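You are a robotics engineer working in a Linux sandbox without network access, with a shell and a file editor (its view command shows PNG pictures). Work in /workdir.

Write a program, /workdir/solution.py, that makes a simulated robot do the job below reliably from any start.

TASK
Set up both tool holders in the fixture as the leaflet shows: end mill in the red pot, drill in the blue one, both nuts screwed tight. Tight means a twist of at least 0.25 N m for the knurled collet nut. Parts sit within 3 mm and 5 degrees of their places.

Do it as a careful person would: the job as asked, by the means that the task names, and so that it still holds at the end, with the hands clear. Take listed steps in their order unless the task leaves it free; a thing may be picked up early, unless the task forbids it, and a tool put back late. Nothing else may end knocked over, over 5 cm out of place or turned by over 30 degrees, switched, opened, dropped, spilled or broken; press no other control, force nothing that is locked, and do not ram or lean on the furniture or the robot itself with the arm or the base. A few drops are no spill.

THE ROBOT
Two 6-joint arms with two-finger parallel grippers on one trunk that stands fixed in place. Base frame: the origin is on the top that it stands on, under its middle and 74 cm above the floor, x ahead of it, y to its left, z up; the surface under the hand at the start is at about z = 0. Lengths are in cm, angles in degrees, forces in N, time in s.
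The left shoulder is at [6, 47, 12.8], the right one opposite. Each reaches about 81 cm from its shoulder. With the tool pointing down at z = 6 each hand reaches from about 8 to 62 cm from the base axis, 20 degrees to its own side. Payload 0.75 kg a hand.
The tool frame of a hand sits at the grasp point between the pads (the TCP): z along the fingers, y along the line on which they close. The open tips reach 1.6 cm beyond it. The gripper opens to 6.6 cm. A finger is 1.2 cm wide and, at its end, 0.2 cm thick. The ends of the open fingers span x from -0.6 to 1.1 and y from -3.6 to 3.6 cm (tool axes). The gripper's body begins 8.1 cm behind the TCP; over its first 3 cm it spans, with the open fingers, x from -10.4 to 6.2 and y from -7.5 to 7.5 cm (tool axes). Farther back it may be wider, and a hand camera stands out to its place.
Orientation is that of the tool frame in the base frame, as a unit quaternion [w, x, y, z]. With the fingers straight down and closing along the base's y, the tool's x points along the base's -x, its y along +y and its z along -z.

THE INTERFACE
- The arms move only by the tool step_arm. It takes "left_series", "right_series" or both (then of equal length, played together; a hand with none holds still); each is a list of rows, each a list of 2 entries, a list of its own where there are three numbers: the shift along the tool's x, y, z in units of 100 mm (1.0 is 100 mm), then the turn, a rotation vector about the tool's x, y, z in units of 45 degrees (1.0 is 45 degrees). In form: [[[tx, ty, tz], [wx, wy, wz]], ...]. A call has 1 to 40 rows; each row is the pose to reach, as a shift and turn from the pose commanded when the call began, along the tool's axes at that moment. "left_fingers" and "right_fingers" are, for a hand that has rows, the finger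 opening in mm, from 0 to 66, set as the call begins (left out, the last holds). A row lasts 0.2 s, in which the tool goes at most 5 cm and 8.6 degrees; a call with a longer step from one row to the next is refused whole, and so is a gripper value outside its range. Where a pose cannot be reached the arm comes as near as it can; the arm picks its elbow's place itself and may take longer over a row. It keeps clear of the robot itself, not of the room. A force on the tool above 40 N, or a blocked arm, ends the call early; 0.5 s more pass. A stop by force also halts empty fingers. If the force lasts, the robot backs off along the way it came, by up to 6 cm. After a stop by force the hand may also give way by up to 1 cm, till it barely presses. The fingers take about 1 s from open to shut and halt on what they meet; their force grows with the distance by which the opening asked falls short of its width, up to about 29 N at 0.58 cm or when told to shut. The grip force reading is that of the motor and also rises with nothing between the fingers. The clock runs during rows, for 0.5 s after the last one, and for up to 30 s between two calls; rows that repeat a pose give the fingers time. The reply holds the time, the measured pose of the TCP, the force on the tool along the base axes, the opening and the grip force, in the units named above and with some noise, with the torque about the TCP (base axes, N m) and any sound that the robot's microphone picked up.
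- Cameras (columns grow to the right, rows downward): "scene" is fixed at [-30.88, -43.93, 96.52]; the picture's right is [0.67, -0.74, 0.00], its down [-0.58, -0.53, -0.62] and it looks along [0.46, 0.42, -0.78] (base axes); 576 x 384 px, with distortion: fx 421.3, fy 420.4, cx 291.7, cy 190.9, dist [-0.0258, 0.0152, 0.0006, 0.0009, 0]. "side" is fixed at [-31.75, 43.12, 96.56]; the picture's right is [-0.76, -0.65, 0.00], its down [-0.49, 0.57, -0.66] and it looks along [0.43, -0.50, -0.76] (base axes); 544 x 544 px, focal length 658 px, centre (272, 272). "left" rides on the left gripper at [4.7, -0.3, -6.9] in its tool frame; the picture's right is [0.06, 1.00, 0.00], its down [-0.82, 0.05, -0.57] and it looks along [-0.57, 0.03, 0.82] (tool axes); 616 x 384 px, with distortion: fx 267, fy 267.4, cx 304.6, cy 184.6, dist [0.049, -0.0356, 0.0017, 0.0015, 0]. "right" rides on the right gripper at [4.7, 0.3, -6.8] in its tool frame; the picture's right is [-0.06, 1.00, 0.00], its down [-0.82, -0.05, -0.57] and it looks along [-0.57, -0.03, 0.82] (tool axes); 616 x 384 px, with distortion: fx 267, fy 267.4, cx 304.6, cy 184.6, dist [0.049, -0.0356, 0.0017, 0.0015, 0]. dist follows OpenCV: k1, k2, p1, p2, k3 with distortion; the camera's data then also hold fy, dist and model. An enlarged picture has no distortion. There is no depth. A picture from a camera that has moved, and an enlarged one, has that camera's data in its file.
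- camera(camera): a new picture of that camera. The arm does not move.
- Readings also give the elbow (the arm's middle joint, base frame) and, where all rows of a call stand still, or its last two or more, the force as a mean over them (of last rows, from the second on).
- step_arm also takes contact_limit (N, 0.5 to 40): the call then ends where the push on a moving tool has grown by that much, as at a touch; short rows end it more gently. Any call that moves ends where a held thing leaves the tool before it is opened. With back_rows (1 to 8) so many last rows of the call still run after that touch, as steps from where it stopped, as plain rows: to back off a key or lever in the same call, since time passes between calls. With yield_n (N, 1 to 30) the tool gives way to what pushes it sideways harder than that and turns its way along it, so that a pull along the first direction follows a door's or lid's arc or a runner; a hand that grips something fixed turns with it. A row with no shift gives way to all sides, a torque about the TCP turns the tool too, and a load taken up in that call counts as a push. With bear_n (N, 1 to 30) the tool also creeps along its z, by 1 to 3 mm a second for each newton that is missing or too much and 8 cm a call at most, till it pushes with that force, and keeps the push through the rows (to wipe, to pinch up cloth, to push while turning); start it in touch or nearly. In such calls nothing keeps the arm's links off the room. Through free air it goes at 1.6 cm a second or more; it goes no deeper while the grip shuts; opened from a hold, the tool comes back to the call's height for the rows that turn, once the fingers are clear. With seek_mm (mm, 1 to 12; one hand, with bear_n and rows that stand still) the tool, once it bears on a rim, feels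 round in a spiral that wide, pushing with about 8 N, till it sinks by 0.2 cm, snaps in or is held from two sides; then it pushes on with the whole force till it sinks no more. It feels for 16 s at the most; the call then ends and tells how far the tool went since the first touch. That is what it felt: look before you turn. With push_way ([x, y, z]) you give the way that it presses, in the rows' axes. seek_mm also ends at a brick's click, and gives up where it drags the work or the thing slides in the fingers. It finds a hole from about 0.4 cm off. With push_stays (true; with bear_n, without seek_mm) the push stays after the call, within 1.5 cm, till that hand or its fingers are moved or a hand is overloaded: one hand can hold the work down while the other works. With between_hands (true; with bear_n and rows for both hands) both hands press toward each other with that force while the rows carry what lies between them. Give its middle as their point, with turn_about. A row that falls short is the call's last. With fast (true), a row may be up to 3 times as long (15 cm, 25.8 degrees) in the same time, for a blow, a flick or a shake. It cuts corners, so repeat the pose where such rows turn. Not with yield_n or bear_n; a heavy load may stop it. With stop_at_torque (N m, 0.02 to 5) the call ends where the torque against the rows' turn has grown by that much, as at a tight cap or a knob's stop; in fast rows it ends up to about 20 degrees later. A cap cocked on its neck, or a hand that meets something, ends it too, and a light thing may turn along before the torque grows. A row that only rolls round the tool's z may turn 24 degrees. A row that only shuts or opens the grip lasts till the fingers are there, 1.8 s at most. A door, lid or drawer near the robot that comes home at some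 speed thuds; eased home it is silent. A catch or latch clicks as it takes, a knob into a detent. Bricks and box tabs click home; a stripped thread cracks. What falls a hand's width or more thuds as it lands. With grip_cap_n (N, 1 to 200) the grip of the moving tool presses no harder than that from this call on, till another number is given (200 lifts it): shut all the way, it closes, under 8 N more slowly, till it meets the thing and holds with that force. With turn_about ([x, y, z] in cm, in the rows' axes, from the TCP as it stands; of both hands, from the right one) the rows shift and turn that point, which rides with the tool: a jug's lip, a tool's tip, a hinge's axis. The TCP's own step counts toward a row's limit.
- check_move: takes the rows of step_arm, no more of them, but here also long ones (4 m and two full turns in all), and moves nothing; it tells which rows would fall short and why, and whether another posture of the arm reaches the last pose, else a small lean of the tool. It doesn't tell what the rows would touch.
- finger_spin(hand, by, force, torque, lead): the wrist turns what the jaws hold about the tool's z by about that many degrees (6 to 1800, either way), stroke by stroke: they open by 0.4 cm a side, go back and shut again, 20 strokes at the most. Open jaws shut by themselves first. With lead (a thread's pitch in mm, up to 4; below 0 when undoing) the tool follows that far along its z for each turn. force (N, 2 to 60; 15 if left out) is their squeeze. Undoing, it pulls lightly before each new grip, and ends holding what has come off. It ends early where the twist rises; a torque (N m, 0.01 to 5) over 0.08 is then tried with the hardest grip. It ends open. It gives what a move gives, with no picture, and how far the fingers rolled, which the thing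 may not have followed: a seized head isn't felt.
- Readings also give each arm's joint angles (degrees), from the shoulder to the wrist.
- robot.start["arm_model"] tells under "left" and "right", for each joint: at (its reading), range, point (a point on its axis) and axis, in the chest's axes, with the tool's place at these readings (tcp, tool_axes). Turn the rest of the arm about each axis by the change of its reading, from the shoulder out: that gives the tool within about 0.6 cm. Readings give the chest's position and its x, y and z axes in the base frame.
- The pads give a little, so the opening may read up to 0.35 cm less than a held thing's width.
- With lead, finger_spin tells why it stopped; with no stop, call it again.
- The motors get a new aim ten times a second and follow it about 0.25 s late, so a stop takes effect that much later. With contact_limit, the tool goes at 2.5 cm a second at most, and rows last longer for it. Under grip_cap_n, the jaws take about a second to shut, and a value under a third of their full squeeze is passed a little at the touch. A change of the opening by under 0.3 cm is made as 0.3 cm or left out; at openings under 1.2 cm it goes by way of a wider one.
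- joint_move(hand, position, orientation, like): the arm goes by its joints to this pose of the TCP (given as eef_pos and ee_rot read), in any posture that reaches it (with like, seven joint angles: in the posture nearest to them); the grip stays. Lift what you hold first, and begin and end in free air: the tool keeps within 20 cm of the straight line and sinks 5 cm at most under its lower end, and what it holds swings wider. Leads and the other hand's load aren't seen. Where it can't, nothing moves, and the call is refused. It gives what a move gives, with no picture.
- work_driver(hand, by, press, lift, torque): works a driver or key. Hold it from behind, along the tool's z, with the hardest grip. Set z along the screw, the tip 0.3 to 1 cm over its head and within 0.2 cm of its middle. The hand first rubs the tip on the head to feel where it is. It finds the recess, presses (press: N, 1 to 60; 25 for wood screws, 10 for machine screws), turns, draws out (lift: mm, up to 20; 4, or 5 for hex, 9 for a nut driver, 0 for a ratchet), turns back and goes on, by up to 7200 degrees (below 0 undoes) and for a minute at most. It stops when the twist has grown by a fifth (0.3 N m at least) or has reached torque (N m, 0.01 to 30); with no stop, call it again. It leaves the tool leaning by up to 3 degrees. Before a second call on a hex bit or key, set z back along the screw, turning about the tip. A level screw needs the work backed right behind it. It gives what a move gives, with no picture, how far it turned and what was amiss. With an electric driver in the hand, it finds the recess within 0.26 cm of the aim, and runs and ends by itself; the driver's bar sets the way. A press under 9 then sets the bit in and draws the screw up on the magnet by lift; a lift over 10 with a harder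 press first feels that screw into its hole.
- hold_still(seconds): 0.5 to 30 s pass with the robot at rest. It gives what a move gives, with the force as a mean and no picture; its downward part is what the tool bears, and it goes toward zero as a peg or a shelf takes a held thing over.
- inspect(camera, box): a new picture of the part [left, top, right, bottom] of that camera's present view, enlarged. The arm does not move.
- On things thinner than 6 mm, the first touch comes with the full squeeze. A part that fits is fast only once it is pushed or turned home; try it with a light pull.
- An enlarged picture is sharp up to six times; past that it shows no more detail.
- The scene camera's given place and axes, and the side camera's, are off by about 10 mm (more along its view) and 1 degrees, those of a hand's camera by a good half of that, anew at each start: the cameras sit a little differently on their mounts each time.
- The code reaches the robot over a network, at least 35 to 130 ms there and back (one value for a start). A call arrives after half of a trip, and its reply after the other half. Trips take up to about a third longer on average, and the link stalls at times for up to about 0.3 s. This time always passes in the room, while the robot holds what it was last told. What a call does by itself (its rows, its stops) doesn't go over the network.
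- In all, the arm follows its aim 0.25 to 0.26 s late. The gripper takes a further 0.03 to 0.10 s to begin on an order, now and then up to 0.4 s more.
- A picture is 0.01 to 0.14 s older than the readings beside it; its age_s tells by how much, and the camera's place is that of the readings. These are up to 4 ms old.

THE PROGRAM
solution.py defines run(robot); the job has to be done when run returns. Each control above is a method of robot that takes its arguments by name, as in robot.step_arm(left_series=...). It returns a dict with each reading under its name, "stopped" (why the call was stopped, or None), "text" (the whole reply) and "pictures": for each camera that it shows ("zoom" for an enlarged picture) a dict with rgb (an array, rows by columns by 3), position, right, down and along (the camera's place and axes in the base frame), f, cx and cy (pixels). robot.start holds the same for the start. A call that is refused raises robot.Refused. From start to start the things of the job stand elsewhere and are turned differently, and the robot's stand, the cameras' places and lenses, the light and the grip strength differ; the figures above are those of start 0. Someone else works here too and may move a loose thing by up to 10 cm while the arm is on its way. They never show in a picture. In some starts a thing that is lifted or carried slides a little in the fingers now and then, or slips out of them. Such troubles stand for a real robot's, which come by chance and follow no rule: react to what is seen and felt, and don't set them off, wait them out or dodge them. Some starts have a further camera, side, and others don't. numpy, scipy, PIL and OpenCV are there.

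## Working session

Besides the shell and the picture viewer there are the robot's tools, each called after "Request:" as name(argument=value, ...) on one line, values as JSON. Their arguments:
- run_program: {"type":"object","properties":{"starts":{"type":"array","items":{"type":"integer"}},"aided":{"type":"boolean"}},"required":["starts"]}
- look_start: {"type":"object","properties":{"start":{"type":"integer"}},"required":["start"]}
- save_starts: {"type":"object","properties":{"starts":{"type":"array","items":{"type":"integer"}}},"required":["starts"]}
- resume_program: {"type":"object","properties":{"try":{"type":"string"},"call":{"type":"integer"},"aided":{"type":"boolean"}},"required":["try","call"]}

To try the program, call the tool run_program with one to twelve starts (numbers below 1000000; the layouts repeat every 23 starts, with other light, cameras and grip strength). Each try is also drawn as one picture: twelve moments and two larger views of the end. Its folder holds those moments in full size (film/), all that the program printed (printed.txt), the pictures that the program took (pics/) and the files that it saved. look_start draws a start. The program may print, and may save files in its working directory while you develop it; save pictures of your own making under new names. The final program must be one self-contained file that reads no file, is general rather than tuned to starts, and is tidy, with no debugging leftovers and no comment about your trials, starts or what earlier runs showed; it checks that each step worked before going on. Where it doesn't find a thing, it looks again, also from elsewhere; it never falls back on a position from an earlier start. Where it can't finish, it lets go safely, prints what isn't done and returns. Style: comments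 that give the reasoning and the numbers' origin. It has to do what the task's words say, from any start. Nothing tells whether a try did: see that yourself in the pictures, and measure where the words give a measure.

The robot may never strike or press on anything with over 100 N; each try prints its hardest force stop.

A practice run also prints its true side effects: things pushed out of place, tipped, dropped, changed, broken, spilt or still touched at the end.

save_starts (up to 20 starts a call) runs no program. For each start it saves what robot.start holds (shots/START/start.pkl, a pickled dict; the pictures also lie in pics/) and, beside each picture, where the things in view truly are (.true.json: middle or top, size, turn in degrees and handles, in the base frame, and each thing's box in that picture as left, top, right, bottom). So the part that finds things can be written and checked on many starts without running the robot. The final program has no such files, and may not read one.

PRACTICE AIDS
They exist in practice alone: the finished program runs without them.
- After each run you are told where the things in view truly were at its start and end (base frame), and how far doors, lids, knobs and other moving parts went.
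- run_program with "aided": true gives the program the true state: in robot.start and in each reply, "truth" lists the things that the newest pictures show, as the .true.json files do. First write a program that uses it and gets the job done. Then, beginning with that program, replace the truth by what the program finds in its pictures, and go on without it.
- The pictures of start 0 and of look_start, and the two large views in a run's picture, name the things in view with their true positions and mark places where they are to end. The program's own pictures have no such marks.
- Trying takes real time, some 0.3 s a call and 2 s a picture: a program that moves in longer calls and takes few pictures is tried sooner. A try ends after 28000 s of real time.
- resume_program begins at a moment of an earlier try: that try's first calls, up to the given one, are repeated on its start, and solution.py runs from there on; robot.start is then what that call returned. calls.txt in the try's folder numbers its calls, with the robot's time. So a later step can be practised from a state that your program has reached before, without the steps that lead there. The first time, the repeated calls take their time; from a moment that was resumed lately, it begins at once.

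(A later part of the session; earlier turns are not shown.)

```bash
cd /workdir && cat src/60_hands*
```

```text
# ---------------------------------------------------------------------------------------------
# Taking parts up, carrying them and putting them down.
# ---------------------------------------------------------------------------------------------

# A way to hold a part: the height on it, its width there, how far the fingertips go past that
# point, how much less it is liked than the best way, and where across the pads it lies. Their
# middle is 0.35 cm beside the wrist's axis; a nut has to be on that axis to be spun.
# A holder is held by its flange, at its centre of mass: elsewhere its weight turns it in the pads.
Hold = namedtuple('Hold', 'height width depth cost aside', defaults=[0.35])
HOLDS = {(colour, part): holds for colour, shank in (('red', 1.2), ('blue', 0.8)) for part, holds in (
    ('holder', [Hold(8.2, 4.6, 1.0, 0), Hold(8.2, 4.6, 0.6, 1)]),
    ('collet', [Hold(2.75, 2.53, 0.5, 0)]),
    ('cutter', [Hold(3.5, shank, 0.8, 0), Hold(3.5, shank, 0.1, 1)]),
    ('nut', [Hold(1.4, 4.12, 0.9, 0, aside=0.0)]))}
# These only serve to move a part into the open.
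SPARE_HOLDS = {'holder': [Hold(5.95, 2.95, 1.2, 3), Hold(6.1, 3.0, 0.7, 4), Hold(5.5, 2.8, 0.7, 5),
                          Hold(10.3, 3.2, 0.8, 6)]}
MASSES = {'holder': 0.45, 'collet': 0.05, 'cutter': 0.05, 'nut': 0.1}  # kg, from steel's density
HOVER = 7.0  # From this far off, the fingertips clear every part by 3 cm and the camera sees it.

# The way in, as heights of a part's foot over the table: clear of all that is in the pot, just
# over its own hole, well into that hole, and where it is let go; and how exactly it is lined up.
Way = namedtuple('Way', 'over near entered home tolerance')
WAYS_IN = {'holder': Way(11.2, 11.2, 7.0, 2.9, 0.25), 'collet': Way(16.2, 15.4, 13.4, 12.7, 0.1),
           'cutter': Way(17.8, 16.5, 14.7, 13.8, 0.07), 'nut': Way(21.0, 15.5, 14.5, 14.5, 0.05)}

Grasp = namedtuple('Grasp', 'arm hold grip opening')


def pad(hold):
    """The point in the tool's frame where the pads meet the part."""
    return np.array([hold.aside, 0, 1.6 - hold.depth])


def grip_for(hold, slant, turn=0.0):
    """A part's pose in the tool's frame, pinched across its axis. At slant 0 the fingers come
    from its top end, at 90 degrees from the side; turn is about its own axis."""
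    return pose(pad(hold)) @ spin(Y, slant - np.pi) @ spin(Z, turn) @ pose(-hold.height * Z)


def about(point, turn):
    return pose(point) @ turn @ pose(-point)


class Hands(Bench):
    """grasp says how the part in the hand was taken, sits is its pose in the camera's frame and
    alike the pictures that this was read from. failures counts what has gone wrong with the
    present part, and misses how often since it was taken."""
    grasp, sits, alike, failures, misses = None, None, (), 0, 0

    def over_pot(self, name, z):
        """The pose of a part on its pot's axis, with its lower end at the height z."""
        return self.things['fixture'].T @ pose((POT_X[name[0]], 0, z))

    # -- planning -----------------------------------------------------------------------------

    def posture(self, arm, name, hold, grip, spare):
        """Joints that hold a part upright over its pot, from which it can go straight down into
        it or up by spare, with their cost. The part may face any way. None and inf for none."""
        top, bottom = WAYS_IN[name[1]].over, WAYS_IN[name[1]].home
        tools = self.over_pot(name, 0) @ spin(Z, np.arange(0, 360, 5) * DEG) @ inverse(grip)
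        beyond, high, near, low = (arm.solve(pose(z * Z) @ tools) for z in (top + spare, top, bottom + 0.7, bottom))
        swing = np.abs(high - low).max(1)
        good = np.flatnonzero(np.isfinite(beyond + near).all(1) & (swing < 40 * DEG))
        if not len(good):
            return None, np.inf
        gaps = arm.clearance(near[good], self.obstacles(name), hold.width + 1.0)
        # Bent wrists and elbows are the more exact, and roll joints should not be near their ends.
        cost = (0.5 * np.abs(high[good][:, [3, 5]]).sum(1) + 2 * swing[good] - 2 * np.minimum(gaps, 1.5)
                - 2 * np.minimum(high[good][:, [2, 4]], 1).sum(1) + np.where(gaps < 0.5, np.inf, 7))
        return (high[good[cost.argmin()]], cost.min()) if np.isfinite(cost.min()) else (None, np.inf)

    def grasps(self, arm, name, T, holds, slants):
        """The clear ways to pinch a part at T, best first. slants gives each slant's cost."""
        part, others = Thing(KINDS[name].solid, T), self.obstacles(name)
        turn, slant = grid(np.arange(0, 360, 6) * DEG, list(slants)).T
        options = []
        for hold in holds:
            grips = grip_for(hold, slant, turn)
            tools = T @ inverse(grips)
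            # Steep fingers are safest, and those that close level lift nothing as they shut.
            cost = (hold.cost + np.tile(list(slants.values()), 60) + np.abs(arm.solve(tools)[:, 5]) / 3
                    + angle_between(tools[:, :3, 2], -Z) / (25 * DEG) + np.abs(tools[:, 2, 1]) * 4)
            for spare, extra in ((2.0, 0), (1.2, 0.6), (0.6, 1.5)):
                options += [(cost[k] + extra, min(hold.width + spare, WIDE_OPEN), hold, grips[k])
                            for k in np.flatnonzero((tools[:, 2, 2] < -0.5) & np.isfinite(cost))]
        options.sort(key=lambda option: option[0])
        for first in range(0, len(options), 600):
            batch, found = options[first:first + 600], []
            for opening, hold in {option[1:3] for option in batch}:
                costs, grips = map(np.array, zip(*[(o[0], o[3]) for o in batch if o[1:3] == (opening, hold)]))
                low, near, high = (arm.solve(T @ inverse(grips) @ pose(-back * Z)) for back in (0, 0.8, HOVER))
                room = arm.clearance(near, others, opening)
                clear = (room > 0.2) & (np.abs(high - low).max(1) < 40 * DEG)
                for qs, things, gape, least in ((low, [], opening, min(0.12 * hold.width, 0.4)),
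                                                (low, others, opening, 0.1), (high, others, opening, 1.2),
                                                (low, [part], hold.width + 0.3, 0.1)):
                    if clear.any():
                        clear[clear] = arm.clearance(qs[clear], things, gape) > least
                costs += 4 * np.maximum(1 - room, 0)
                found += [(costs[k], Grasp(arm, hold, grips[k], opening)) for k in np.flatnonzero(clear)]
            yield from (grasp for _, grasp in sorted(found, key=lambda item: item[0])[:20])

    def lift_path(self, grasp, name, T):
        """Joint waypoints that raise a part from T till it is 1.5 cm clear of everything, or None.
        Near the wall lamp or the end of its reach, the arm may have to tilt the hand as it rises."""
        arm, others, tool = grasp.arm, self.obstacles(name), T @ inverse(grasp.grip)
        rises = np.outer(np.arange(1, 16), Z)
        skin = place(pose(rises) @ T, KINDS[name].solid.skin)
        gaps = np.min([thing.gap(skin.reshape(-1, 3)).reshape(len(rises), -1).min(1) for thing in others], 0)
        rises = rises[:max(3, 1 + np.argmax(np.r_[gaps[:-1] > 1.5, True]))]
        point = place(tool, pad(grasp.hold))
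        sideways = np.cross(Z, unit(point - arm.shoulder[:3, 3]))
        for tilt in (0, 15, -15) if gaps[1] > 0.5 else (0,):
            turns = spin(sideways, tilt * DEG * np.linspace(0, 1, len(rises)))
            qs = arm.solve(pose(rises) @ about(point, turns) @ tool)
            if np.isfinite(qs).all() and np.abs(np.diff(qs, axis=0)).max() < 12 * DEG:
                if (arm.clearance(qs, others, grasp.hold.width) > np.minimum(0.1 * rises[:, 2], 1)).all():
                    return qs
        return None

    def choose(self, name, T, direct):
        """The best grasp of the nearer arm that has one, for a part at T, or None.

        The part keeps its slant in the hand, so with direct the hand must be able to take on that
        slant at the pot. Under 40 degrees a finger could sink into one of a holder's slots."""
        # After a failure, chance has a say, so that the same grasp is not tried over and over.
        holds = [hold._replace(cost=hold.cost + self.failures * RNG.random())
                 for hold in HOLDS[name] + ([] if direct else SPARE_HOLDS.get(name[1], []))]
        for arm in sorted((self.left, self.right), key=lambda arm: -arm.sign * T[1, 3]):
            slants = {}
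            for slant in np.arange(-120, 121, 10) * DEG:
                cost = 0 if abs(slant) > 35 * DEG or name[1] != 'holder' else np.inf
                if direct and cost == 0:
                    cost = np.inf if abs(slant) > 75 * DEG else self.slant_cost(arm, name, slant)
                if np.isfinite(cost):
                    slants[slant] = cost + self.failures * RNG.random()
            for grasp in self.grasps(arm, name, T, holds, slants) if slants else ():
                if self.lift_path(grasp, name, T) is not None:
                    return grasp
        return None

    def slant_cost(self, arm, name, slant):
        """How awkward a slant is at the pot. Near -33 degrees the camera sees a part end on."""
        hold = HOLDS[name][0]
        # The part may slide in the grip, so 1.5 cm of reach is kept in hand.
        cost = self.posture(arm, name, hold, grip_for(hold, slant), 1.5)[1] / 2 + abs(slant) / (25 * DEG)
        return cost + 3 * max(0, 1 - abs(slant + 33 * DEG) / (30 * DEG)) + (slant > 0 and name[1] == 'holder')

    # -- taking up ----------------------------------------------------------------------------

    def confirm(self, view, name):
        """Sharpen a part's pose from a near view. False if it is no longer there."""
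        thing, others = self.things[name], self.known(name)
        view.expect([TABLE] + others)
        upright = thing.T[2, 2] > 0.9999
        spread = np.diag([0.25, 0.25] + ([0.03, 0.002, 0.002, 0.2] if upright else [0.08, 0.03, 0.03, 0.04]))
        guess, score = polish(thing.solid, thing.T @ turns_of(thing.solid), [view], spread)
        fit = Fit(thing.solid, guess, [view], others, spread)
        there = fit.support > 0.4 and score > 0.2 and np.linalg.norm(fit.T[:3, 3] - thing.T[:3, 3]) < 1.0
        if there:
            thing.T = fit.T
        return there

    def take(self, grasp, name):
        """Go to just above a part, look once more, go down, shut the fingers and lift."""
        arm, hold, thing = self.use(grasp.arm), grasp.hold, self.things[name]
        self.grasp, before, tool = grasp, thing.T, thing.T @ inverse(grasp.grip)
        self.travel(arm, arm.solve(tool @ pose(-HOVER * Z)), opening=grasp.opening)
        view = self.look(arm)
        self.views.clear()
        if not self.confirm(view, name):
            raise Stuck(f'the {describe(name)} is no longer where it was')
        # The hand follows the part's axis, but not its turn about that axis, which does not matter.
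        tool = pose(thing.T[:3, 3]) @ aligning(before[:3, 2], thing.T[:3, 2]) @ pose(-before[:3, 3]) @ tool
        near = tool @ pose(-(HOVER - 1) * Z)
        self.move(arm, np.vstack([arm.line(near), arm.line(tool @ pose(-0.2 * Z), near)]), 7, free=False)
        if arm.settle(pad(hold), place(tool, pad(hold)), 0.15) > 0.3:
            raise Stuck(f'the fingers did not get down to the {describe(name)}')
        self.grip(grasp, name)
        path = self.lift_path(self.grasp, name, arm.tool @ self.held[name])
        self.move(arm, self.lift_path(grasp, name, before) if path is None else path, 8, free=False)
        self.measure(arm, name)

    def grip(self, grasp, name):
        """Shut the fingers on the part between them."""
        arm, hold, thing = grasp.arm, grasp.hold, self.things[name]
        arm.fingers(0)
        # The pads give by up to 0.35 cm, and across its slots a flange is 0.3 cm narrower.
        if not hold.width - 0.75 < arm.opening < 2 * thing.solid.high[1] + 0.25 or arm.opening < 0.3:
            raise Stuck(f'the fingers missed the {describe(name)}')
        # The pads centre the part and square it to themselves.
        grip = inverse(arm.tool) @ thing.T
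        grip = about(pad(hold), aligning(grip[:3, 2], unit(grip[:3, 2] * (1, 0, 1)))) @ grip
        grip[1, 3] = 0
        self.held[name], self.grasp, self.alike, self.misses = grip, grasp._replace(grip=grip), [], 0
        arm.carry(MASSES[name[1]])

    # -- in the hand --------------------------------------------------------------------------

    def measure(self, arm, name):
        """See how the part sits in the fingers. One picture can mislead, as steel mirrors what is
        round it; so the first two that show the part alike are read together, and that reading
        stands till a picture shows that it has shifted."""
        if arm.opening < 0.5 * self.grasp.hold.width:
            self.let_go(arm)
            raise Stuck(f'the {describe(name)} slipped out of the fingers')
        view, thing = self.look(arm), self.things[name]
        thing.T = view.tool @ self.held[name]
        view.expect([TABLE] + self.known(name))
        if not (self.alike and view.repeats(self.alike[-1], thing)):
            self.alike, self.grasp = [], self.grasp._replace(grip=self.held[name])
        if len(self.alike) < 2:
            self.alike.append(view)
            self.sits = inverse(view.T) @ self.pose_in_hand(name, [one.as_if(view) for one in self.alike])
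        thing.T, self.held[name] = view.T @ self.sits, arm.mount @ self.sits
        return view

    def pose_in_hand(self, name, views):
        """A part can only slide and swing between the pads, and mostly does neither; so the
        farther a pose is from the one before, the better it has to fit."""
        solid, others, tool = KINDS[name].solid, self.known(name), views[-1].tool
        grip, hinge = self.grasp.grip, pad(self.grasp.hold)
        height = place(inverse(grip), hinge)[2]
        slides = np.linspace(-2.5, 2.5, 51)
        slides = slides[np.abs(height - slides - solid.middle[2]) < solid.middle[2] + 0.3]
        across, along, swing = grid(np.linspace(-0.4, 0.4, 5), np.r_[0, slides], np.arange(-90, 91, 3) * DEG).T
        shifts = pose(np.outer(along, Z) + np.outer(across, np.cross(grip[1, :3], Z)))
        poses = tool @ about(hinge, spin(Y, swing)) @ grip @ shifts
        doubt = across ** 2 * (2.5 if name[1] == 'cutter' else 1) + 0.05 * np.abs(along) + 0.2 * np.abs(swing)
        scores, guesses = 2 * rate(solid, poses, views, 6) / len(views) - doubt, [(tool @ grip, -0.1)]
        for _ in range(4):
            k = scores.argmax()
            guesses.append((poses[k], doubt[k]))
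            scores[(np.abs(swing - swing[k]) < 4 * DEG) & (np.abs(along - along[k]) < 0.15)] = -np.inf
        play = np.array([0.1, 0.03, 0.1, 0.005, 1.5 * DEG, 0.005])
        fits = [Fit(solid, T, views, others, freedom(solid, T, tool @ pose(hinge), play), (4, 3, 2, 2))
                for T, _ in guesses]
        # Three edge points in ten find some edge by chance.
        usual = np.mean([fit.count for fit in fits]) + 1
        merits = [fit.count * (fit.support - 0.3) / usual + rate(solid, fit.T[None], views, 3)[0] / len(views) - doubt
                  for fit, (_, doubt) in zip(fits, guesses)]
        return fits[np.argmax(merits)].T

    def let_go(self, arm):
        """Open a little first, so that a round part comes to rest between the fingers."""
        self.held.clear()
        self.views.clear()
        arm.fingers(arm.opening + 0.35)
        arm.fingers(min(self.grasp.hold.width + 1.0, WIDE_OPEN))
        arm.carry(0.0)

    def line_up(self, arm, name, z, tolerance, aside=(0, 0, 0)):
        """By sight, bring the held part upright over its pot, its foot no lower than z."""
        for _ in range(4):
            # A holder may hide the fixture, but with 1 cm of play it needs no sighting.
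            if not self.measure(arm, name).anchored and name[1] != 'holder':
                raise Unanchored('the fixture is not to be seen where it was')
            T = self.things[name].T
            foot = self.over_pot(name, max(z, T[2, 3]))[:3, 3] + aside
            if np.linalg.norm(T[:3, 3] - foot) < 0.5 and angle_between(T[:3, 2], Z) < 1.5 * DEG:
                break
            path = arm.line(pose(foot) @ aligning(T[:3, 2], Z) @ pose(-T[:3, 3]) @ arm.tool)
            if np.isfinite(path).all():
                self.move(arm, path, 5, free=False)
        if arm.settle(self.held[name][:3, 3], foot, tolerance, 0.05) > 2 * tolerance + 0.05:
            raise Stuck(f'the {describe(name)} cannot be lined up')

    def lower(self, arm, by, speed=5):
        """Go straight down (up, for less than 0). Returns how far short of that the hand stops."""
        goal = pose(-by * Z) @ arm.tool
        self.move(arm, arm.line(goal), speed, free=False)
        return arm.tool[2, 3] - goal[2, 3]

    def withdraw(self, arm, by=HOVER):
        """Back off along the fingers, as far as the arm reaches that way."""
        path = arm.line(arm.tool @ pose(-by * Z))
        self.move(arm, path[np.isfinite(path[:, 0])], 10, free=False)

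    def put_down(self, arm, name):
        """Set the held part on a free piece of table, if possible where it is easily taken up again.

        A collet or a nut stands there if it is upright in the hand; all else is laid down."""
        solid, grip, others = KINDS[name].solid, self.held[name], self.obstacles()
        slant = np.arctan2(-grip[0, 2], -grip[2, 2])
        if name[1] in ('collet', 'nut') and abs(slant) < 45 * DEG:
            level, height, regrip = spin(Y, np.pi - slant) @ grip, solid.middle[2], grip
        else:
            # A hand cannot lie flat on the table; a part that is in line with it is made to swing.
            swung = np.copysign(np.clip(abs(slant), 65 * DEG, 115 * DEG), slant)
            grip = about(pad(self.grasp.hold), spin(Y, swung - slant)) @ grip
            level, height = spin(Y, np.pi - swung + np.copysign(np.pi / 2, swung)) @ grip, solid.high[1]
            regrip = grip_for(HOLDS[name][-1], -60 * DEG, -heading(level[2, :3]))
        level[:3, 3] += height * Z - place(level, solid.middle)
        spots = some(TABLE_TOP[(np.abs(TABLE_TOP - (20, 20 * arm.sign)) < (24, 22)).all(1)], 2500)
        poses = pose(np.insert(spots, 2, 0, axis=1), np.outer(RNG.uniform(0, 2 * np.pi, len(spots)), Z)) @ level
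        axis = place(poses, np.outer(np.linspace(0, solid.high[2], 5), Z)).reshape(-1, 3)
        room = np.min([thing.gap(axis).reshape(len(poses), -1).min(1) for thing in others], 0) - solid.high[1]
        for grips in ([grip, regrip], [grip]):
            tools = poses[:, None] @ inverse(np.array(grips))
            # Raised by 3 cm or more, the hand should have that much room all round.
            qs = arm.solve(np.stack([pose(HOVER * Z) @ tools, tools @ pose(-HOVER * Z), pose(3 * Z) @ tools, tools], 1))
            cost = effort(arm.q, qs[:, 0, 0]) - np.minimum(room, 6)
            for k in np.argsort(cost):
                if room[k] > 2 and np.isfinite(qs[k]).all() and (
                        arm.clearance(qs[k, :3].reshape(-1, 6), others, WIDE_OPEN) > 2.5).all():
                    self.travel(arm, qs[k, 0, 0], 15)
                    self.measure(arm, name)
                    return self.set_down(arm, name, poses[k])
        raise Stuck(f'there is no room to put the {describe(name)} down')

    def set_down(self, arm, name, T):
        """Lower the held part till it lies as in T. If it has swung in the fingers, the end that
        touches the table first stays there while the hand goes on along an arc."""
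        thing, point = self.things[name], place(arm.tool, pad(self.grasp.hold))
        skin = place(thing.T, thing.solid.skin)
        lowest = skin[skin[:, 2].argmin()]
        lever, height = point - lowest, place(T, self.grasp.hold.height * Z)[2]
        # Aiming 0.4 cm too low sets it down with some 4 N; dropped, it would roll away.
        heights = np.linspace(max(lever[2], height), height - 0.4, 6)
        run = np.sqrt(np.maximum(lever @ lever - heights ** 2, 0)) - np.linalg.norm(lever[:2])
        shifts = np.outer(np.maximum(run, 0), unit(lever * (1, 1, 0))) + np.outer(heights - point[2], Z)
        self.move(arm, np.vstack([arm.line(pose(shifts[0]) @ arm.tool), arm.solve(pose(shifts) @ arm.tool)]), 6, free=False)
        thing.T = pose(shifts[-1] * (1, 1, 0)) @ T
        self.let_go(arm)
        self.withdraw(arm)

    def fetch(self, name):
        """Take a part so that it can be put in its place, if need be by way of the open table."""
        for _ in range(3):
            grasp = self.choose(name, self.things[name].T, True)
            if grasp is not None:
                return self.take(grasp, name)
            grasp = self.choose(name, self.things[name].T, False)
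            if grasp is None:
                break
            self.take(grasp, name)
            self.put_down(grasp.arm, name)
            self.find(name)
        raise Stuck(f'the fingers cannot get at the {describe(name)}')
```

```bash
cd /workdir && cat src/70_job*; cat dev/x_dev.py; cat dev/hooks.py dev/hooks2.py | head -200
```

```text
# ---------------------------------------------------------------------------------------------
# The job.
# ---------------------------------------------------------------------------------------------

# Heights of a part's lower end over the table when it is in place, and the highest at which it
# counts as put in: a holder may still rest on the keys, a nut on the start of its thread.
SEATS = {'holder': (1.9, 3.1), 'collet': (12.6, 12.95), 'cutter': (11.4, 12.0), 'nut': (13.8, 15.1)}
BY_NOSE, BY_KNURL = Hold(11.9, 3.2, 1.2, 0), Hold(1.0, 4.12, 0.9, 0, aside=0.0)
TIGHT = 0.4  # N m: the 0.25 that is asked for, and the wrist's friction, which the reading includes.


class Job(Hands):
    """done lists the parts that were seen to be in place, tight the nuts that were felt to be so."""

    def __init__(self, robot):
        super().__init__(robot)
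        self.done, self.tight = [], []

    # -- checking -----------------------------------------------------------------------------

    def height(self, name):
        return self.things[name].T[2, 3]

    def off_axis(self, name):
        return np.linalg.norm((self.things[name].middle - self.over_pot(name, 0)[:3, 3])[:2])

    def stands(self, name, highest):
        """Whether a part, as last seen, is upright on its pot's axis and no higher than that."""
        upright = angle_between(self.things[name].T[:3, 2], Z) < 9 * DEG
        return upright and self.off_axis(name) < 0.7 and self.height(name) < highest

    def inspect(self, name):
        """Look at a part's pot from two sides. True if the part is in it."""
        solid, (lowest, highest) = KINDS[name].solid, SEATS[name[1]]
        thing = self.things[name] = Thing(solid, self.over_pot(name, min(self.height(name), highest)))
        if solid is HOLDER:
            views = self.look_down_on(name)
        else:
            views = [self.look_over(self.use(self.right), name, (), 30 * DEG)]
            views.append(self.look_over(self.right, name, views, 30 * DEG))
        others = self.known(name)
        for view in views:
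            view.place()
            view.expect([TABLE] + others)
        poses = np.array([self.over_pot(name, z) for z in np.arange(lowest - 0.3, highest + 2.5, 0.1)])
        spread = np.diag([0.15, 0.15, 0.1, 0.03, 0.03, 0.06])
        guess, score = polish(solid, poses[np.argsort(-rate(solid, poses, views, 5))[:4]], views, spread)
        # A holder's slots have few edges, so each turn is given a fit of its own.
        fits = [Fit(solid, T, views, others, spread, (4, 2, 2)) for T in guess @ turns_of(solid)]
        fit = max(fits, key=lambda fit: fit.count * (fit.support - 0.35))
        thing.T = fit.T
        # A holder is much of a colour with the pot behind it, so its edges decide. The other parts
        # rate 0.55 or more in two views and agree in colour; an empty place rates under 0.3.
        if solid is HOLDER:
            return fit.support > 0.5 and self.stands(name, highest)
        share = agreement(solid, np.array([fit.T] * len(views)), views, KINDS[name].mark)
        return score > 0.4 and share > -0.2 and self.stands(name, highest)

    def look_down_on(self, name):
        """Two pictures from above a pot, a quarter turn apart: one of them shows a holder's slot."""
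        views, tools = [], self.turning_plan(name, BY_NOSE, np.arange(0, 360, 15) * DEG, 90 * DEG)[1]
        for tool in tools[[0, -1]]:
            self.travel(self.right, self.right.solve(tool @ pose(-HOVER * Z)), opening=WIDE_OPEN)
            views.append(self.look(self.right))
        return views

    # -- putting parts in ---------------------------------------------------------------------

    def lower_to(self, name, z, speed, most=0.9):
        """Lower the held part till its foot is at z. Returns how far short of that it stops.

        Slack in the joints accounts for up to 0.6 cm. What lands on a rim stops shorter still,
        and the soft arm then presses with some 10 N a centimetre."""
        arm = self.grasp.arm
        short = self.lower(arm, (arm.tool @ self.held[name])[2, 3] - z, speed)
        if short > most:
            raise Stuck(f'the {describe(name)} did not go in')
        return short

    def insert(self, name):
        """Carry the held part over its pot, line it up, feel and see that it enters, and let go."""
        arm, way = self.grasp.arm, WAYS_IN[name[1]]
        q = self.posture(arm, name, self.grasp.hold, self.held[name], 0.3)[0]
        if q is None:
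            self.put_down(arm, name)
            raise Stuck(f'the {describe(name)} cannot be held over its pot like that')
        self.travel(arm, q, 15)
        self.line_up(arm, name, way.over, 0.25)
        if way.near < way.over:
            self.lower_to(name, way.near, 3)
            # A cutter has about a millimetre of play. After misses, the aim goes out on a spiral.
            aside = rotate(spin(Z, 2.4 * self.misses), 0.09 * np.sqrt(self.misses) * X)
            self.line_up(arm, name, way.near, way.tolerance, aside)
        self.lower_to(name, way.entered, 2)
        if way.home < way.entered:
            self.lower_to(name, way.home, 3, 1.4)
        self.measure(arm, name)
        if not self.stands(name, way.home + 1.6):
            raise Stuck(f'the {describe(name)} has not gone in straight')
        self.let_go(arm)
        self.withdraw(arm)

    # -- turning ------------------------------------------------------------------------------

    def turning_plan(self, name, hold, ends, sweep):
        """Poses of the right hand, from above on a part in its pot, along a clockwise sweep that
        ends at the best of these angles to the keys; and before them the room that the arm has."""
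        arm, plans = self.use(self.right), []
        others = [thing for key, thing in self.things.items() if key[0] != name[0]] + ROOM
        for end in ends:
            turns = spin(Z, end + np.linspace(sweep, 0, 14))
            tools = self.over_pot(name, self.height(name)) @ turns @ inverse(grip_for(hold, 0))
            qs = arm.solve(np.concatenate([[tools[0] @ pose(-HOVER * Z)], tools]))
            if np.isfinite(qs).all() and np.abs(np.diff(qs, axis=0)).max() < 40 * DEG:
                room = arm.clearance(qs, others, hold.width + 1.4).min()
                plans.append((np.abs(qs[:, 5]).max() - 3 * min(room, 1.5), room, tools))
        if not plans:
            raise Stuck(f'the right hand cannot turn the {describe(name)}')
        return min(plans, key=lambda plan: plan[0])[1:]

    def reach_round(self, name, hold, tool):
        """Bring the right hand's open fingers down round a part in its pot."""
        arm, fixture = self.right, self.things['fixture'].T
        self.grasp = Grasp(arm, hold, grip_for(hold, 0), hold.width + 1.4)
        self.travel(arm, arm.solve(tool @ pose(-HOVER * Z)), opening=self.grasp.opening)
        if not self.look(arm).anchored:
            raise Unanchored('the fixture is not to be seen where it was')
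        if np.abs(self.things['fixture'].T - fixture).max() > 0.1:
            raise Stuck('the fixture has moved')
        self.move(arm, arm.line(tool), 5, free=False)
        if arm.settle(pad(hold), place(tool, pad(hold)), 0.08) > 0.3:
            raise Stuck(f'the fingers did not get down to the {describe(name)}')

    def seat_holder(self, name):
        """Lift a holder off the keys, turn its slots over them and set it down.

        The slots have 1 mm of play, the taper on the keys 2.5 mm: merely twisted, a holder catches
        on one key and wedges. So the pads close across the slots and centre it."""
        arm, thing = self.right, self.things[name]
        off = wrap(heading((inverse(self.over_pot(name, 0)) @ thing.T)[:3, 0]), np.pi)
        tools = self.turning_plan(name, BY_NOSE, (0, np.pi), off)[1]
        self.reach_round(name, BY_NOSE, tools[0])
        self.grip(self.grasp, name)
        self.move(arm, arm.solve(pose(0.7 * Z) @ np.concatenate([tools[:1], tools])), 5, free=False)
        view = self.look(arm)
        hinge = view.tool @ pose(pad(BY_NOSE))
        spread = freedom(HOLDER, thing.T, hinge, np.array([0.15, 0.03, 0.15, 0.01, 3 * DEG, 3 * DEG]))
        T = Fit(HOLDER, thing.T, [view], self.known(name), spread).T
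        self.held[name] = inverse(view.tool) @ T
        arm.nudge(np.eye(6)[5] * wrap(heading((inverse(self.over_pot(name, 0)) @ T)[:3, 0]), np.pi))
        self.lower_to(name, 3.1, 2)
        slots = 7.3  # Their lower end, over the holder's foot.
        arm.settle(place(self.held[name], slots * Z), self.over_pot(name, 3.1 + slots)[:3, 3], 0.04, 0.05)
        # If it lands on the keys after all, small twists to and fro find the slots.
        if self.lower_to(name, SEATS['holder'][0] - 0.1, 2, np.inf) > 0.5:
            for turn in (5, -10, 13, -16, 8):
                arm.roll(turn * DEG, 2 * DEG)
                if (arm.tool @ self.held[name])[2, 3] < 2.2:
                    break
        thing.T = arm.tool @ self.held[name]
        self.let_go(arm)
        self.withdraw(arm)

    def tighten(self, name):
        """Screw a nut down, stroke by stroke. Its thread is 7 mm long, with a pitch of 1.5 mm.

        A stop on torque acts 0.3 s late and the fixture is loose, so the strokes are slow."""
        arm = self.right
        for sweep in np.array([234, 180, 130, 80]) * DEG:
            room, tools = self.turning_plan(name, BY_KNURL, np.arange(0, 360, 15) * DEG, sweep)
            if room > 0.8:
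                break
        self.reach_round(name, BY_KNURL, tools[0])
        start = arm.q[5]
        for _ in range(int(7 * 2 * np.pi / sweep)):
            arm.fingers(0, 14)
            if abs(arm.opening - BY_KNURL.width) > 0.25:
                raise Stuck(f'the fingers missed the {describe(name)}')
            arm.roll(sweep, 6.5 * DEG, stop_at_torque=0.15)
            if arm.reply['stopped'] and self.twist_home(arm):
                self.tight.append(name)
                break
            arm.roll(start - arm.q[5], wait=3, opening=self.grasp.opening)
            if arm.settle(pad(BY_KNURL), place(tools[0], pad(BY_KNURL)), 0.12) > 0.4:
                raise Stuck(f'the hand has strayed from the {describe(name)}')
        arm.fingers(self.grasp.opening)
        self.withdraw(arm)
        if name not in self.tight:
            raise Stuck(f'the {describe(name)} does not get tight')

    def twist_home(self, arm):
        """With the hardest grip, turn on a degree at a time. True once the twist is enough."""
        arm.fingers(0)
        return any(arm.roll(1 * DEG) > TIGHT for _ in range(20))

    # -- keeping on ---------------------------------------------------------------------------

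    def get_clear(self):
        """Lift what is held away from all else, and see how it sits; or take empty fingers away."""
        arm = self.active
        for name in list(self.held):
            arm.fingers(0)
            T = self.things[name].T = arm.tool @ self.held[name]
            skin = place(T, KINDS[name].solid.skin)
            if min(thing.gap(skin).min() for thing in self.known(name) + [TABLE]) < 1.2:
                path = self.lift_path(self.grasp._replace(grip=self.held[name]), name, T)
                if arm.opening > 0.5 * self.grasp.hold.width and path is not None:
                    self.move(arm, path, 5, free=False)
            self.measure(arm, name)
        if self.grasp and not self.held and arm.clearance(arm.q[None], self.known())[0] < 1.5:
            arm.fingers(max(self.grasp.opening, arm.opening))
            self.withdraw(arm)

    def recover(self, name, trouble):
        """After a step has failed, get clear and look again at whatever is in doubt."""
        self.get_clear()
        if isinstance(trouble, Unanchored):
            views = []
            while len(views) < 3 and not any(view.anchored for view in views):
                views.append(self.look_at_fixture(self.active, views))
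        if self.held and self.misses >= (10 if name[1] == 'cutter' else 4):
            self.put_down(self.active, name)
        if not self.held and (name not in self.things or self.off_axis(name) > 4):
            self.find(name)

    def advance(self, name):
        """Take the next step with a part."""
        if name not in self.things:
            return self.find(name)
        if name in self.held:
            return self.insert(name)
        if self.off_axis(name) < 4:
            if not (self.inspect(name) or self.inspect(name)):
                self.find(name)
            elif name[1] == 'holder' and self.height(name) > 2.2:
                return self.seat_holder(name)
            elif name[1] == 'nut' and name not in self.tight:
                return self.tighten(name)
            else:
                return self.done.append(name)
        return self.fetch(name)

    def install(self, name):
        """Keep on with a part till it is seen to be in place, or seems beyond saving."""
        self.failures, trouble = 0, None
        for _ in range(24):
            try:
                if trouble:
                    self.recover(name, trouble)
                self.advance(name)
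                trouble = None
            except Stuck as error:
                print(error)
                trouble, self.failures, self.misses = error, self.failures + (not self.held), self.misses + 1
            if name in self.done or isinstance(trouble, Lost) or self.failures > 6:
                break
        self.free_hand()

    def free_hand(self):
        """Put down what is still held."""
        for _ in range(3):
            with suppress(Stuck):
                self.get_clear()
                for name in list(self.held):
                    self.put_down(self.active, name)
                return

    def survey(self):
        """Calibrate both arms, and find everything before anything is touched."""
        for arm in (self.right, self.left):
            self.get_bearings(self.use(arm))
        parts = [(colour, part) for part in ('collet', 'cutter', 'nut') for colour in POT_X]
        for name in ['leaflet', 'stand', ('red', 'holder'), ('blue', 'holder'), 'board'] + parts:
            with suppress(Stuck):
                self.find(name)

    def assemble(self):
        """The leaflet's steps in their order. The left arm reaches the farther pot first, while
        the nearer one is still empty. The holders are alike, so the handier one goes first."""
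        colours = sorted(POT_X, key=lambda colour: -np.linalg.norm(
            (self.over_pot((colour,), 0) - self.left.shoulder)[:3, 3]))
        first, second = ((colour, 'holder') for colour in colours)
        if first in self.things and second in self.things and self.choose(first, self.things[first].T, True) is None:
            self.things[first], self.things[second] = self.things[second], self.things[first]
        for part in SEATS:
            for colour in colours:
                if not self.held:
                    self.install((colour, part))
            colours = [colour for colour in colours if (colour, part) in self.done]


def run(robot):
    job = Job(robot)
    try:
        job.survey()
        job.assemble()
    except (Stuck, robot.Refused) as trouble:
        print(trouble)
    with suppress(robot.Refused):
        job.free_hand()
        for arm in (job.right, job.left):
            with suppress(Stuck):
                job.park(arm)
    missing = [describe(name) for name in product(POT_X, SEATS) if name not in job.done]
    print('Not done: ' + ', '.join(missing) if missing else 'Both tool holders are set up.')
_STATE.update(limit=1700, roll_truth=True)
def _twist_home(s, arm):
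    arm.fingers(0); ok = False; more = 0
    for _ in range(30):
        ok = arm.roll(1 * DEG) > TIGHT or ok; more += ok
        if more > 8: break
    return ok
Job.twist_home = _twist_home
# ===== dev hooks (not in the final program) =====
import pickle as _pk, time as _tm, traceback as _tb
np.set_printoptions(precision=2, suppress=True, linewidth=200)
_LOG = open('log.txt', 'w')
_STATE = dict(t=0.0, n=0, views=[], calls=[], truth={}, bench=None, npic=0)
import builtins; _print = builtins.print
def log(*a):
    _print(f"[{_STATE['n']:3d} {_STATE['t']:6.1f} c{_tm.process_time():5.0f}]", *a, file=_LOG, flush=True)
class _Spy:
    def __init__(s, r):
        s.r = r; s.start = r.start; s.Refused = r.Refused; s.note(r.start)
    def note(s, r):
        _STATE['t'] = r.get('time', _STATE['t'])
        _STATE['last_truth'] = r.get('truth')
    def __getattr__(s, name):
        def call(**kw):
            r = getattr(s.r, name)(**kw); _STATE['n'] += 1; s.note(r)
            _STATE['calls'].append((name, kw, {k: v for k, v in r.items() if k != 'pictures'}))
            extra = [l for l in r['text'].split('\n') if any(w in l for w in ('leant', 'out of reach', 'sound', 'heard', 'thud', 'click', 'crack'))]
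            if r.get('stopped') or extra: log('!!', name, r.get('stopped'), extra)
            if _STATE['t'] > _STATE.get('limit', 1500): raise TimeoutError('dev limit')
            return r
        return call
_vinit = View.__init__
def _view_init(s, picture, arm):
    _vinit(s, picture, arm); s.anchored = False
    s.rec = dict(n=_STATE['n'], side=arm.side, q=arm.q, opening=arm.opening, load=arm.load, meta={k: v for k, v in picture.items() if k != 'rgb'},
                 png=cv2.imencode('.jpg', picture['rgb'], [1, 98, cv2.IMWRITE_JPEG_SAMPLING_FACTOR, cv2.IMWRITE_JPEG_SAMPLING_FACTOR_444])[1], truth=_STATE.get('last_truth'))
    _STATE['views'].append(s.rec)
View.__init__ = _view_init
_vplace = View.place
def _snap(b):
    return {k: t.T.copy() for k, t in b.things.items()}
_look = Bench.look
def _bench_look(s, arm, *a, **k):
    v = _look(s, arm, *a, **k)
    v.rec.update(terms=arm.terms.copy(), seat=arm.seat, mount=arm.mount, things=_snap(s), anchored=v.anchored, table=arm.table_colour)
    log('look', len(_STATE['views']) - 1, arm.side, 'tcp', v.tool[:3, 3], 'q', (arm.q / DEG).round(), 'anch', v.anchored, _STATE.get('fit'))
    return v
Bench.look = _bench_look
_finit = Fit.__init__
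def _fit_init(s, solid, guess, *a, **k):
    _finit(s, solid, guess, *a, **k)
    _STATE['fit'] = (round(float(s.support), 2), s.count, round(float(np.linalg.norm(place(s.T, solid.middle) - place(guess, solid.middle))), 2))
Fit.__init__ = _fit_init
_binit = Bench.__init__
def _bench_init(s, robot):
    _STATE['bench'] = s; _binit(s, robot)
Bench.__init__ = _bench_init
def _save():
    b = _STATE['bench']
    _pk.dump(dict(views=_STATE['views'], calls=_STATE['calls'], things=_snap(b), arms={a.side: dict(terms=a.terms, seat=a.seat, mount=a.mount, table=a.table_colour, sightings=a.sightings) for a in (b.left, b.right)}), open('rec.pkl', 'wb'))
def wrap_run(f):
    def run(robot):
        try: f(_Spy(robot))
        except Exception:
            log(_tb.format_exc()); _print(_tb.format_exc()[-120:])
        finally: _save()
    return run
_spot = Bench.spot
def _bench_spot(s, name, *a):
    _STATE['fit'] = None; T, sure = _spot(s, name, *a)
    log('spot', name, sure, None if T is None else (place(T, KINDS[name].solid.middle), round(angle_between(T[:3, 2], Z) / DEG)), _STATE.get('fit'))
    return T, sure
Bench.spot = _bench_spot
if 'run' in globals(): run = wrap_run(run)
def _P(T): return f'{T[:3,3]} tilt {angle_between(T[:3,2],Z)/DEG:.1f}'
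def _trace(cls, name, show):
    f = getattr(cls, name)
    def g(s, *a, **k):
        r = f(s, *a, **k)
        try: log(name, show(s, r, *a, **k))
        except Exception as e: log(name, 'show failed', repr(e))
        return r
    setattr(cls, name, g)
def _grip(g): return f'foot {g[:3,3]} slant {np.arctan2(-g[0,2],-g[2,2])/DEG:.1f} side {np.arcsin(g[1,2])/DEG:.1f}'
_trace(Hands, 'choose', lambda s, g, n, T, d: f'{n} {d} ' + ('None' if g is None else f'{g.arm.side} {tuple(g.hold)[:3]} open {g.opening:.1f} {_grip(g.grip)}'))
_trace(Hands, 'confirm', lambda s, r, v, n: f"{r} {_P(s.things[n].T)} {_STATE['fit']} {_truth_near(s, n)}")
_trace(Hands, 'measure', lambda s, r, a, n, *x: f"{_grip(s.held[n])} | {_P(s.things[n].T)} alike {len(s.alike)}{'*' if s.alike[-1] is r else ''} w {a.opening} {_truth_near(s, n)}")
_trace(Hands, 'lower', lambda s, r, a, by, *x: f"{by:.2f} short {r:.2f} tcp {a.tool[:3,3]} F {a.reply[a.side+'_ft_force']}")
_trace(Arm, 'settle', lambda a, r, p, t, *x: f"{r:.2f} miss {t-place(a.tool,p)} n {_STATE.pop('nudges',0)}")
_trace(Arm, 'nudge', lambda a, r, by: (_STATE.update(nudges=_STATE.get('nudges',0)+1), f'  go by {by/DEG} way {a.way} tcp {a.tool[:3,3]}')[1])
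_trace(Bench, 'shift_fixture', lambda s, r, T: f"{T[:2,3]} {heading(T[:3,0])/DEG:.1f} TRUE {truth_of('fixture')}")
_trace(Bench, 'find', lambda s, r, n: f"{n} {s.things[n].middle} {_P(s.things[n].T)}")
_trace(Hands, 'put_down', lambda s, r, a, n: f"{n} {_P(s.things[n].T)}")
_trace(Job, 'turning_plan', lambda s, r, n, h, e, sw: f"room {r[0]:.1f} sweep {sw/DEG:.0f}")
_trace(Arm, 'fingers', lambda a, r, *x: f"{np.round(x,1)} -> {a.opening} {a.squeeze} z {a.tool[2,3]:.2f}")
def _word(n): return {'holder': 'holder', 'collet': n[0] + ' collet', 'cutter': {'red': 'mill', 'blue': 'drill'}[n[0]], 'nut': 'nut'}[n[1]]
def _truth_near(s, n):
    c = truth_of(_word(n))
    if not c: return ''
    t = min(c, key=lambda t: np.linalg.norm(t[0] - s.things[n].middle))
    return f"TRUE d {t[0] - s.things[n].middle} tilt {t[1]}"
def _truth_in(s, n):
    tr = _STATE['views'][-1]['truth']
    if not tr: return ''
    fx = [t for t in tr if 'fixture' in t['name']]; c = [t for t in tr if _word(n) in t['name']]
    if not c or not fx: return 'not in truth'
    p = s.over_pot(n, 0)[:3, 3]
    t = min(c, key=lambda t: np.linalg.norm(np.array(t['centre'][:2]) - p[:2]))
    return f"TRUE foot {t['centre'][2] - KINDS[n].solid.middle[2]:.1f} off {np.linalg.norm(np.array(t['centre'][:2]) - p[:2]):.1f} tilt {t['tilt']} yaw {wrap(t['yaw'] - fx[0]['yaw'], 180):.0f} fix {fx[0]['centre'][:2]} {fx[0]['yaw']}"
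_agree = agreement
def agreement(*a):
    _STATE['agree'] = _agree(*a); return _STATE['agree']
def _insp(s, r, n):
    T = inverse(s.over_pot(n, 0)) @ s.things[n].T
    return f"{n} {r} {_P(T)} yaw {wrap(heading(T[:3,0]),np.pi)/DEG:.0f} {_STATE['fit']} ag {_STATE.pop('agree', 9):.2f} {_truth_in(s, n)}"
_trace(Job, 'inspect', _insp)
def _rolled(a, r, an, *x, **k):
    t = ''
    if _STATE.get('roll_truth') and an > 0:
        reply = a.reply; a.robot.camera(camera='scene'); p = a.tool[:3, 3]
        t = [(x['centre'], x['tilt'], x['yaw']) for x in _STATE['last_truth'] or () if 'fixture' in x['name'] or 'nut' in x['name'] and np.linalg.norm(x['centre'] - p) < 4]
    return f"{an/DEG:.0f} twist {r:.2f} lag {(a.aim[5]-a.q[5])/DEG:.1f} tcp {a.tool[:3,3]} roll {a.q[5]/DEG:.1f} w {a.opening} {a.squeeze} F {np.array(a.reply[a.side+'_ft_force']).round()} {t}"
_trace(Arm, 'roll', _rolled)
def print(*a):
    log('PRINT', *a)
    if _STATE.get('echo') or str(a[0])[:4] in ('Not ', 'Both'): _print(*a)
_follow = Arm.follow
def _arm_follow(s, path, speed=20.0, free=True, **k):
    r = _follow(s, path, speed, free, **k); e = s.tool[:3, 3] - s.tool_at(np.asarray(path)[-1], s.load)[:3, 3]
    log('  go', s.side[0], 'v', speed, 'tcp', s.tool[:3, 3], 'err', e, 'dq', (s.q - np.asarray(path)[-1]) / DEG, 'F', np.array(s.reply[s.side + '_ft_force']).round(), 'M', s.reply[s.side + '_moment'][2])
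    return r
Arm.follow = _arm_follow
def _after(cls, name):
    f = getattr(cls, name)
    def g(s, *a, **k):
        r = f(s, *a, **k); _STATE['views'][-1]['after'] = _snap(s); _STATE['views'][-1]['held'] = dict(s.held); return r
    setattr(cls, name, g)
for _n in ('confirm', 'measure', 'inspect'): _after(Job, _n)
def checkpoint(b, label):
    arms = {a.side: {k: v for k, v in a.__dict__.items() if k not in ('robot', 'first_view')} for a in (b.left, b.right)}
    for d in arms.values(): d['reply'] = {k: v for k, v in d['reply'].items() if k != 'pictures'}
    _pk.dump(dict(arms=arms, things=_snap(b), held=b.held, n=_STATE['n'], active=b.active.side, first={r['side']: r for r in _STATE['views'][:2]},
                  grasp=b.grasp and b.grasp._replace(arm=b.grasp.arm.side)._asdict() | dict(hold=tuple(b.grasp.hold))), open(f'cp_{label}.pkl', 'wb'))
    log('CHECKPOINT', label, 'call', _STATE['n'])
def restore(robot, run, label):
    C = _pk.load(open(f'/workdir/runs/{run}/cp_{label}.pkl', 'rb'))
    pics = {k: dict(r['meta'], rgb=cv2.imdecode(r['png'], 1)) for k, r in C['first'].items()}
    robot.start = dict(robot.start, pictures=pics); b = Job(robot); _STATE['n'] = C['n']
    for a in (b.left, b.right): a.__dict__.update(C['arms'][a.side]); a.first_view.__dict__.pop('cover', None)
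    b.things = {k: Thing(FIXTURE if k == 'fixture' else KINDS[k].solid, T) for k, T in C['things'].items()}
    b.held, b.active = C['held'], getattr(b, C['active'])
    if C['grasp']: g = C['grasp']; b.grasp = Grasp(getattr(b, g['arm']), Hold(*g['hold']), g['grip'], g['opening'])
    return b
def truth_of(word):
    return [(np.array(t['centre']), t['tilt'], t['yaw']) for t in _STATE['views'][-1]['truth'] or () if word in t['name']]
_install = Job.install
def _job_install(s, n):
    checkpoint(s, n[0] + '_' + n[1]); _install(s, n)
Job.install = _job_install
```

```bash
cd /workdir && cat dev/util.py dev/ed.py dev/t54.py dev/t45.py dev/lg.sh build.py; ls runs | tail -12; ls runs/026_start9
```

```text
import sys,time,pickle,glob,json,os; sys.path[:0]=['/workdir/dev','/workdir']
import sol; from sol import *
from mont import mont
np.set_printoptions(precision=2,suppress=True,linewidth=190)
def pic(path):
    j=json.load(open(path[:-4]+'.json')); j['rgb']=cv2.imread(path)[...,::-1]; return j
def draw(v,items,scale=1.5,others=None,text=''):
    im=cv2.resize((255*(v.rgb[...,::-1]/255.)**0.7).astype(np.uint8),None,fx=scale,fy=scale,interpolation=cv2.INTER_CUBIC)
    for k,(solid,T) in enumerate(items):
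        rows=solid.outline(place(inverse(T),v.eye)); W=place(T,rows[:,:3]); L=place(inverse(v.T),W); ok=v.shows(L)
        for s2,T2 in items:
            if T2 is not T: ok[ok]=~Thing(s2,T2).hides(v.eye,W[ok])
        for u in (v.project(L[ok])+.5)*scale-.5: cv2.circle(im,tuple((u*16).round().astype(int).tolist()),12,[(0,255,255),(255,0,255),(255,255,0),(0,128,255)][k%4],-1,cv2.LINE_AA,4)
    cv2.putText(im,text,(4,16),0,.55,(255,255,255),1,cv2.LINE_AA)
    return im
class Stub:
    def __init__(s,start): s.start=start
    def camera(s,camera): return dict(pictures={camera:s.next})
def start_of(run):
    return pickle.load(open('/workdir/shots/%d/start.pkl'%int(run.split('start')[1]),'rb'))
def load(run):
    """views of a dev run, with the calibration that the run ended with"""
    R=pickle.load(open(f'/workdir/runs/{run}/rec.pkl','rb')); V=[]; b=None
    for r in R['views']:
        p=dict(r['meta']); p['rgb']=cv2.imdecode(r['png'],1); r['pic']=p
    st=dict([c[2] for c in R['calls'] if 'left_joint angles' in c[2]][0]); st['pictures']={r['side']:r['pic'] for r in R['views'][:2]}
    b=Bench(Stub(st))
    for a in (b.left,b.right):
        A=R['arms'][a.side]; a.terms,a.seat,a.mount,a.table_colour,a.sightings=A['terms'],A['seat'],A['mount'],A['table'],A['sightings']
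    return b,R
def view(b,r,then=False):
    a=getattr(b,r['side']); a.q,a.opening,a.load=r['q'],r['opening'],r['load']
    if then and 'terms' in r: a.terms,a.mount,a.seat=r['terms'],r['mount'],r['seat']
    v=View(r['pic'],a); v.rec=r; return v
def state(run,k,cls=None,back=14):
    """the bench as it was just after view k"""
    b,R=load(run); h=(cls or Hands)(b.left.robot); h.left,h.right=b.left,b.right
    for r in R['views'][2:k+1]:
        a=getattr(h,r['side'])
        if 'terms' in r: a.terms,a.mount,a.seat=r['terms'],r['mount'],r['seat']
        a.q,a.opening,a.load=r['q'],r['opening'],r['load']
    r=R['views'][k]
    h.things={n:Thing(FIXTURE if n=='fixture' else KINDS[n].solid,T) for n,T in r['things'].items()}
    h.views=[view(h,x) for x in R['views'][max(2,k+1-back):k+1]]
    for a in (h.left,h.right): a.first_view.place()
    return h,R
def show(run,ks,names=None,scale=1.0,cols=2,crop=None,nxt=0):
    """views ks of a run, with the things as known just after (nxt=1: as known at the next look)"""
    b,R=load(run); ims=[]
    for k in ks:
        r=R['views'][k]; v=view(b,r,True); Ts=r.get('after',r['things'])
        items=[(FIXTURE if n=='fixture' else KINDS[n].solid,T) for n,T in Ts.items() if names is None and not isinstance(n,str) or names and (n in names or n[1] in names)]
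        im=draw(v,items,scale,text=f'{run} {k}')
        if crop: im=im[int(crop[1]*scale):int(crop[3]*scale),int(crop[0]*scale):int(crop[2]*scale)]
        ims.append(im)
    ims+=[ims[0]*0]*(-len(ims)%cols)
    return np.vstack([np.hstack(ims[i:i+cols]) for i in range(0,len(ims),cols)])
def _path(p): return '/workdir/'+p if '/' in p else f'/workdir/src/{p}.py'
def edit(p,*pairs):
    p=_path(p); s=open(p).read()
    for a,b in zip(pairs[::2],pairs[1::2]):
        assert s.count(a)==1,(s.count(a),a)
        s=s.replace(a,b)
    open(p,'w').write(s)
def between(p,a,b,new):
    p=_path(p); s=open(p).read(); i=s.index(a); j=s.index(b,i) if b else len(s)
    open(p,'w').write(s[:i]+new+s[j:])
from util import *
import re
FL=pose(NUT.middle)@spin(X,np.pi)@pose(-NUT.middle)
ims=[]
for run in sys.argv[1:]:
    b,R=load(run); txt=open(f'/workdir/runs/{run}/log.txt').read()
    ms={int(m.group(1)):m.group(2) for m in re.finditer(r'\[ *(\d+) [^\]]*\] (measure|confirm) (.*)',txt)}
    for k,r in enumerate(R['views']):
        if r['n'] not in ms or 'after' not in r: continue
        v=view(b,r,True); Ts=r['after']
        nuts=[n for n in Ts if n[1]=='nut']
        nm=min(nuts,key=lambda n:np.linalg.norm(place(Ts[n],NUT.middle)-v.tool[:3,3]))
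        T=Ts[nm]; mid=place(T,NUT.middle)
        if np.linalg.norm(mid-place(v.tool,[0,0,8 if ms[r['n']]=='confirm' else 1]))>3: continue
        tr=[t for t in r['truth'] or () if 'nut' in t['name']]
        if not tr: continue
        t=min(tr,key=lambda t:np.linalg.norm(t['centre']-mid))
        others=[Thing(FIXTURE if n=='fixture' else KINDS[n].solid,x) for n,x in Ts.items() if n!=nm]; v.expect([TABLE]+others)
        sp=np.diag([.15,.15,.15,.04,.04,.04]); out=[]
        for G in (T,T@FL):
            g,sc=polish(NUT,G[None],[v],sp); f=Fit(NUT,g,[v],others,sp,(4,3,2,2)); out.append((f.count*(f.support-.3),f.support,sc))
        if r['n']>500 and len(ims)%3: ims.append(None); continue
        print(run[-6:],r['n'],ms[r['n']][:4],'est %.0f true %.0f'%(angle_between(T[:3,2],Z)/DEG,t['tilt']),'| %.0f %.2f %.2f | %.0f %.2f %.2f'%(out[0]+out[1])); ims.append(None)
# replay of spot on the survey pictures: all candidates against the truth
from util import *
import re
def word(n): return {'holder':'holder','collet':n[0]+' collet','cutter':{'red':'mill','blue':'drill'}[n[0]],'nut':'nut'}[n[1]]
for run in sys.argv[1:]:
    b,R=load(run); s=int(run.split('start')[1])
    tr={}
    for f in glob.glob(f'/workdir/shots/{s}/pics/*.true.json'):
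        t=json.load(open(f)); t=t if isinstance(t,list) else t['things']
        for x in t: tr[x['name'],tuple(x['centre'])]=x
    txt=open(f'/workdir/runs/{run}/log.txt').read(); m=re.search(r'\[ *(\d+) [^\]]*\] (choose|CHECK)',txt); n=int(m.group(1)) if m else 40
    K=min(max(i for i,r in enumerate(R['views']) if r['n']<=n),15)
    h,R=state(run,K,Job); h.things={k:t for k,t in h.things.items() if isinstance(k,str)}
    fx=[x for x in tr.values() if 'fixture' in x['name']][0]; off=np.r_[np.array(fx['centre'][:2])-h.things['fixture'].T[:2,3],0]
    out=[]; t0=time.time()
    for name in [(c,p) for p in ('holder','collet','cutter','nut') for c in POT_X]:
        T,sure=h.spot(name,KINDS[name].home)
        if T is None: out.append(name[0][0]+name[1][:3]+' -'); continue
        mid=place(T,KINDS[name].solid.middle)+off
        x=min([x for x in tr.values() if word(name) in x['name']],key=lambda x:np.linalg.norm(x['centre']-mid))
        out.append(f"{name[0][0]}{name[1][:3]} {'S' if sure else '?'} {np.linalg.norm(x['centre']-mid):.1f} {abs(angle_between(T[:3,2],Z)/DEG-x['tilt']):.0f}")
        if sure: h.things[name]=Thing(KINDS[name].solid,T)
    print(run,K,' | '.join(out),'%.0fs'%(time.time()-t0),flush=True)
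#!/bin/bash
# lg.sh RUN [pattern-to-drop]
grep -v -E "${2:-  go |\] look |\] spot }" /workdir/runs/$1/log.txt | sed -E 's/ c +[0-9]+\]/]/; s/  +/ /g; s/\[ /[/g; s/\(.red., .(\w+).\)/R\1/; s/\(.blue., .(\w+).\)/B\1/' | cut -c1-${3:-170}
import sys,glob
src='\n\n'.join(open(f).read().rstrip('\n')+'\n' for f in sorted(glob.glob('/workdir/src/*.py')))
open('/workdir/dev/sol.py','w').write(src)
extra=sys.argv[1:] 
if extra==['lib']: sys.exit()
if extra!=['final']:
    for f in ['dev/hooks.py','dev/hooks2.py']+extra: src+='\n\n'+open('/workdir/'+f).read()
open('/workdir/solution.py','w').write(src)
print(len(src.splitlines()),'lines')
025_start5
025_start6
025_start7
025_start8
025_start9
026_start0
026_start10
026_start2
026_start6
026_start7
026_start9
027_start7
calls.txt
cp_blue_collet.pkl
cp_blue_cutter.pkl
cp_blue_holder.pkl
cp_blue_nut.pkl
cp_red_collet.pkl
cp_red_cutter.pkl
cp_red_holder.pkl
cp_red_nut.pkl
film
film.png
log.txt
pics
printed.txt
rec.pkl
solution.py
```

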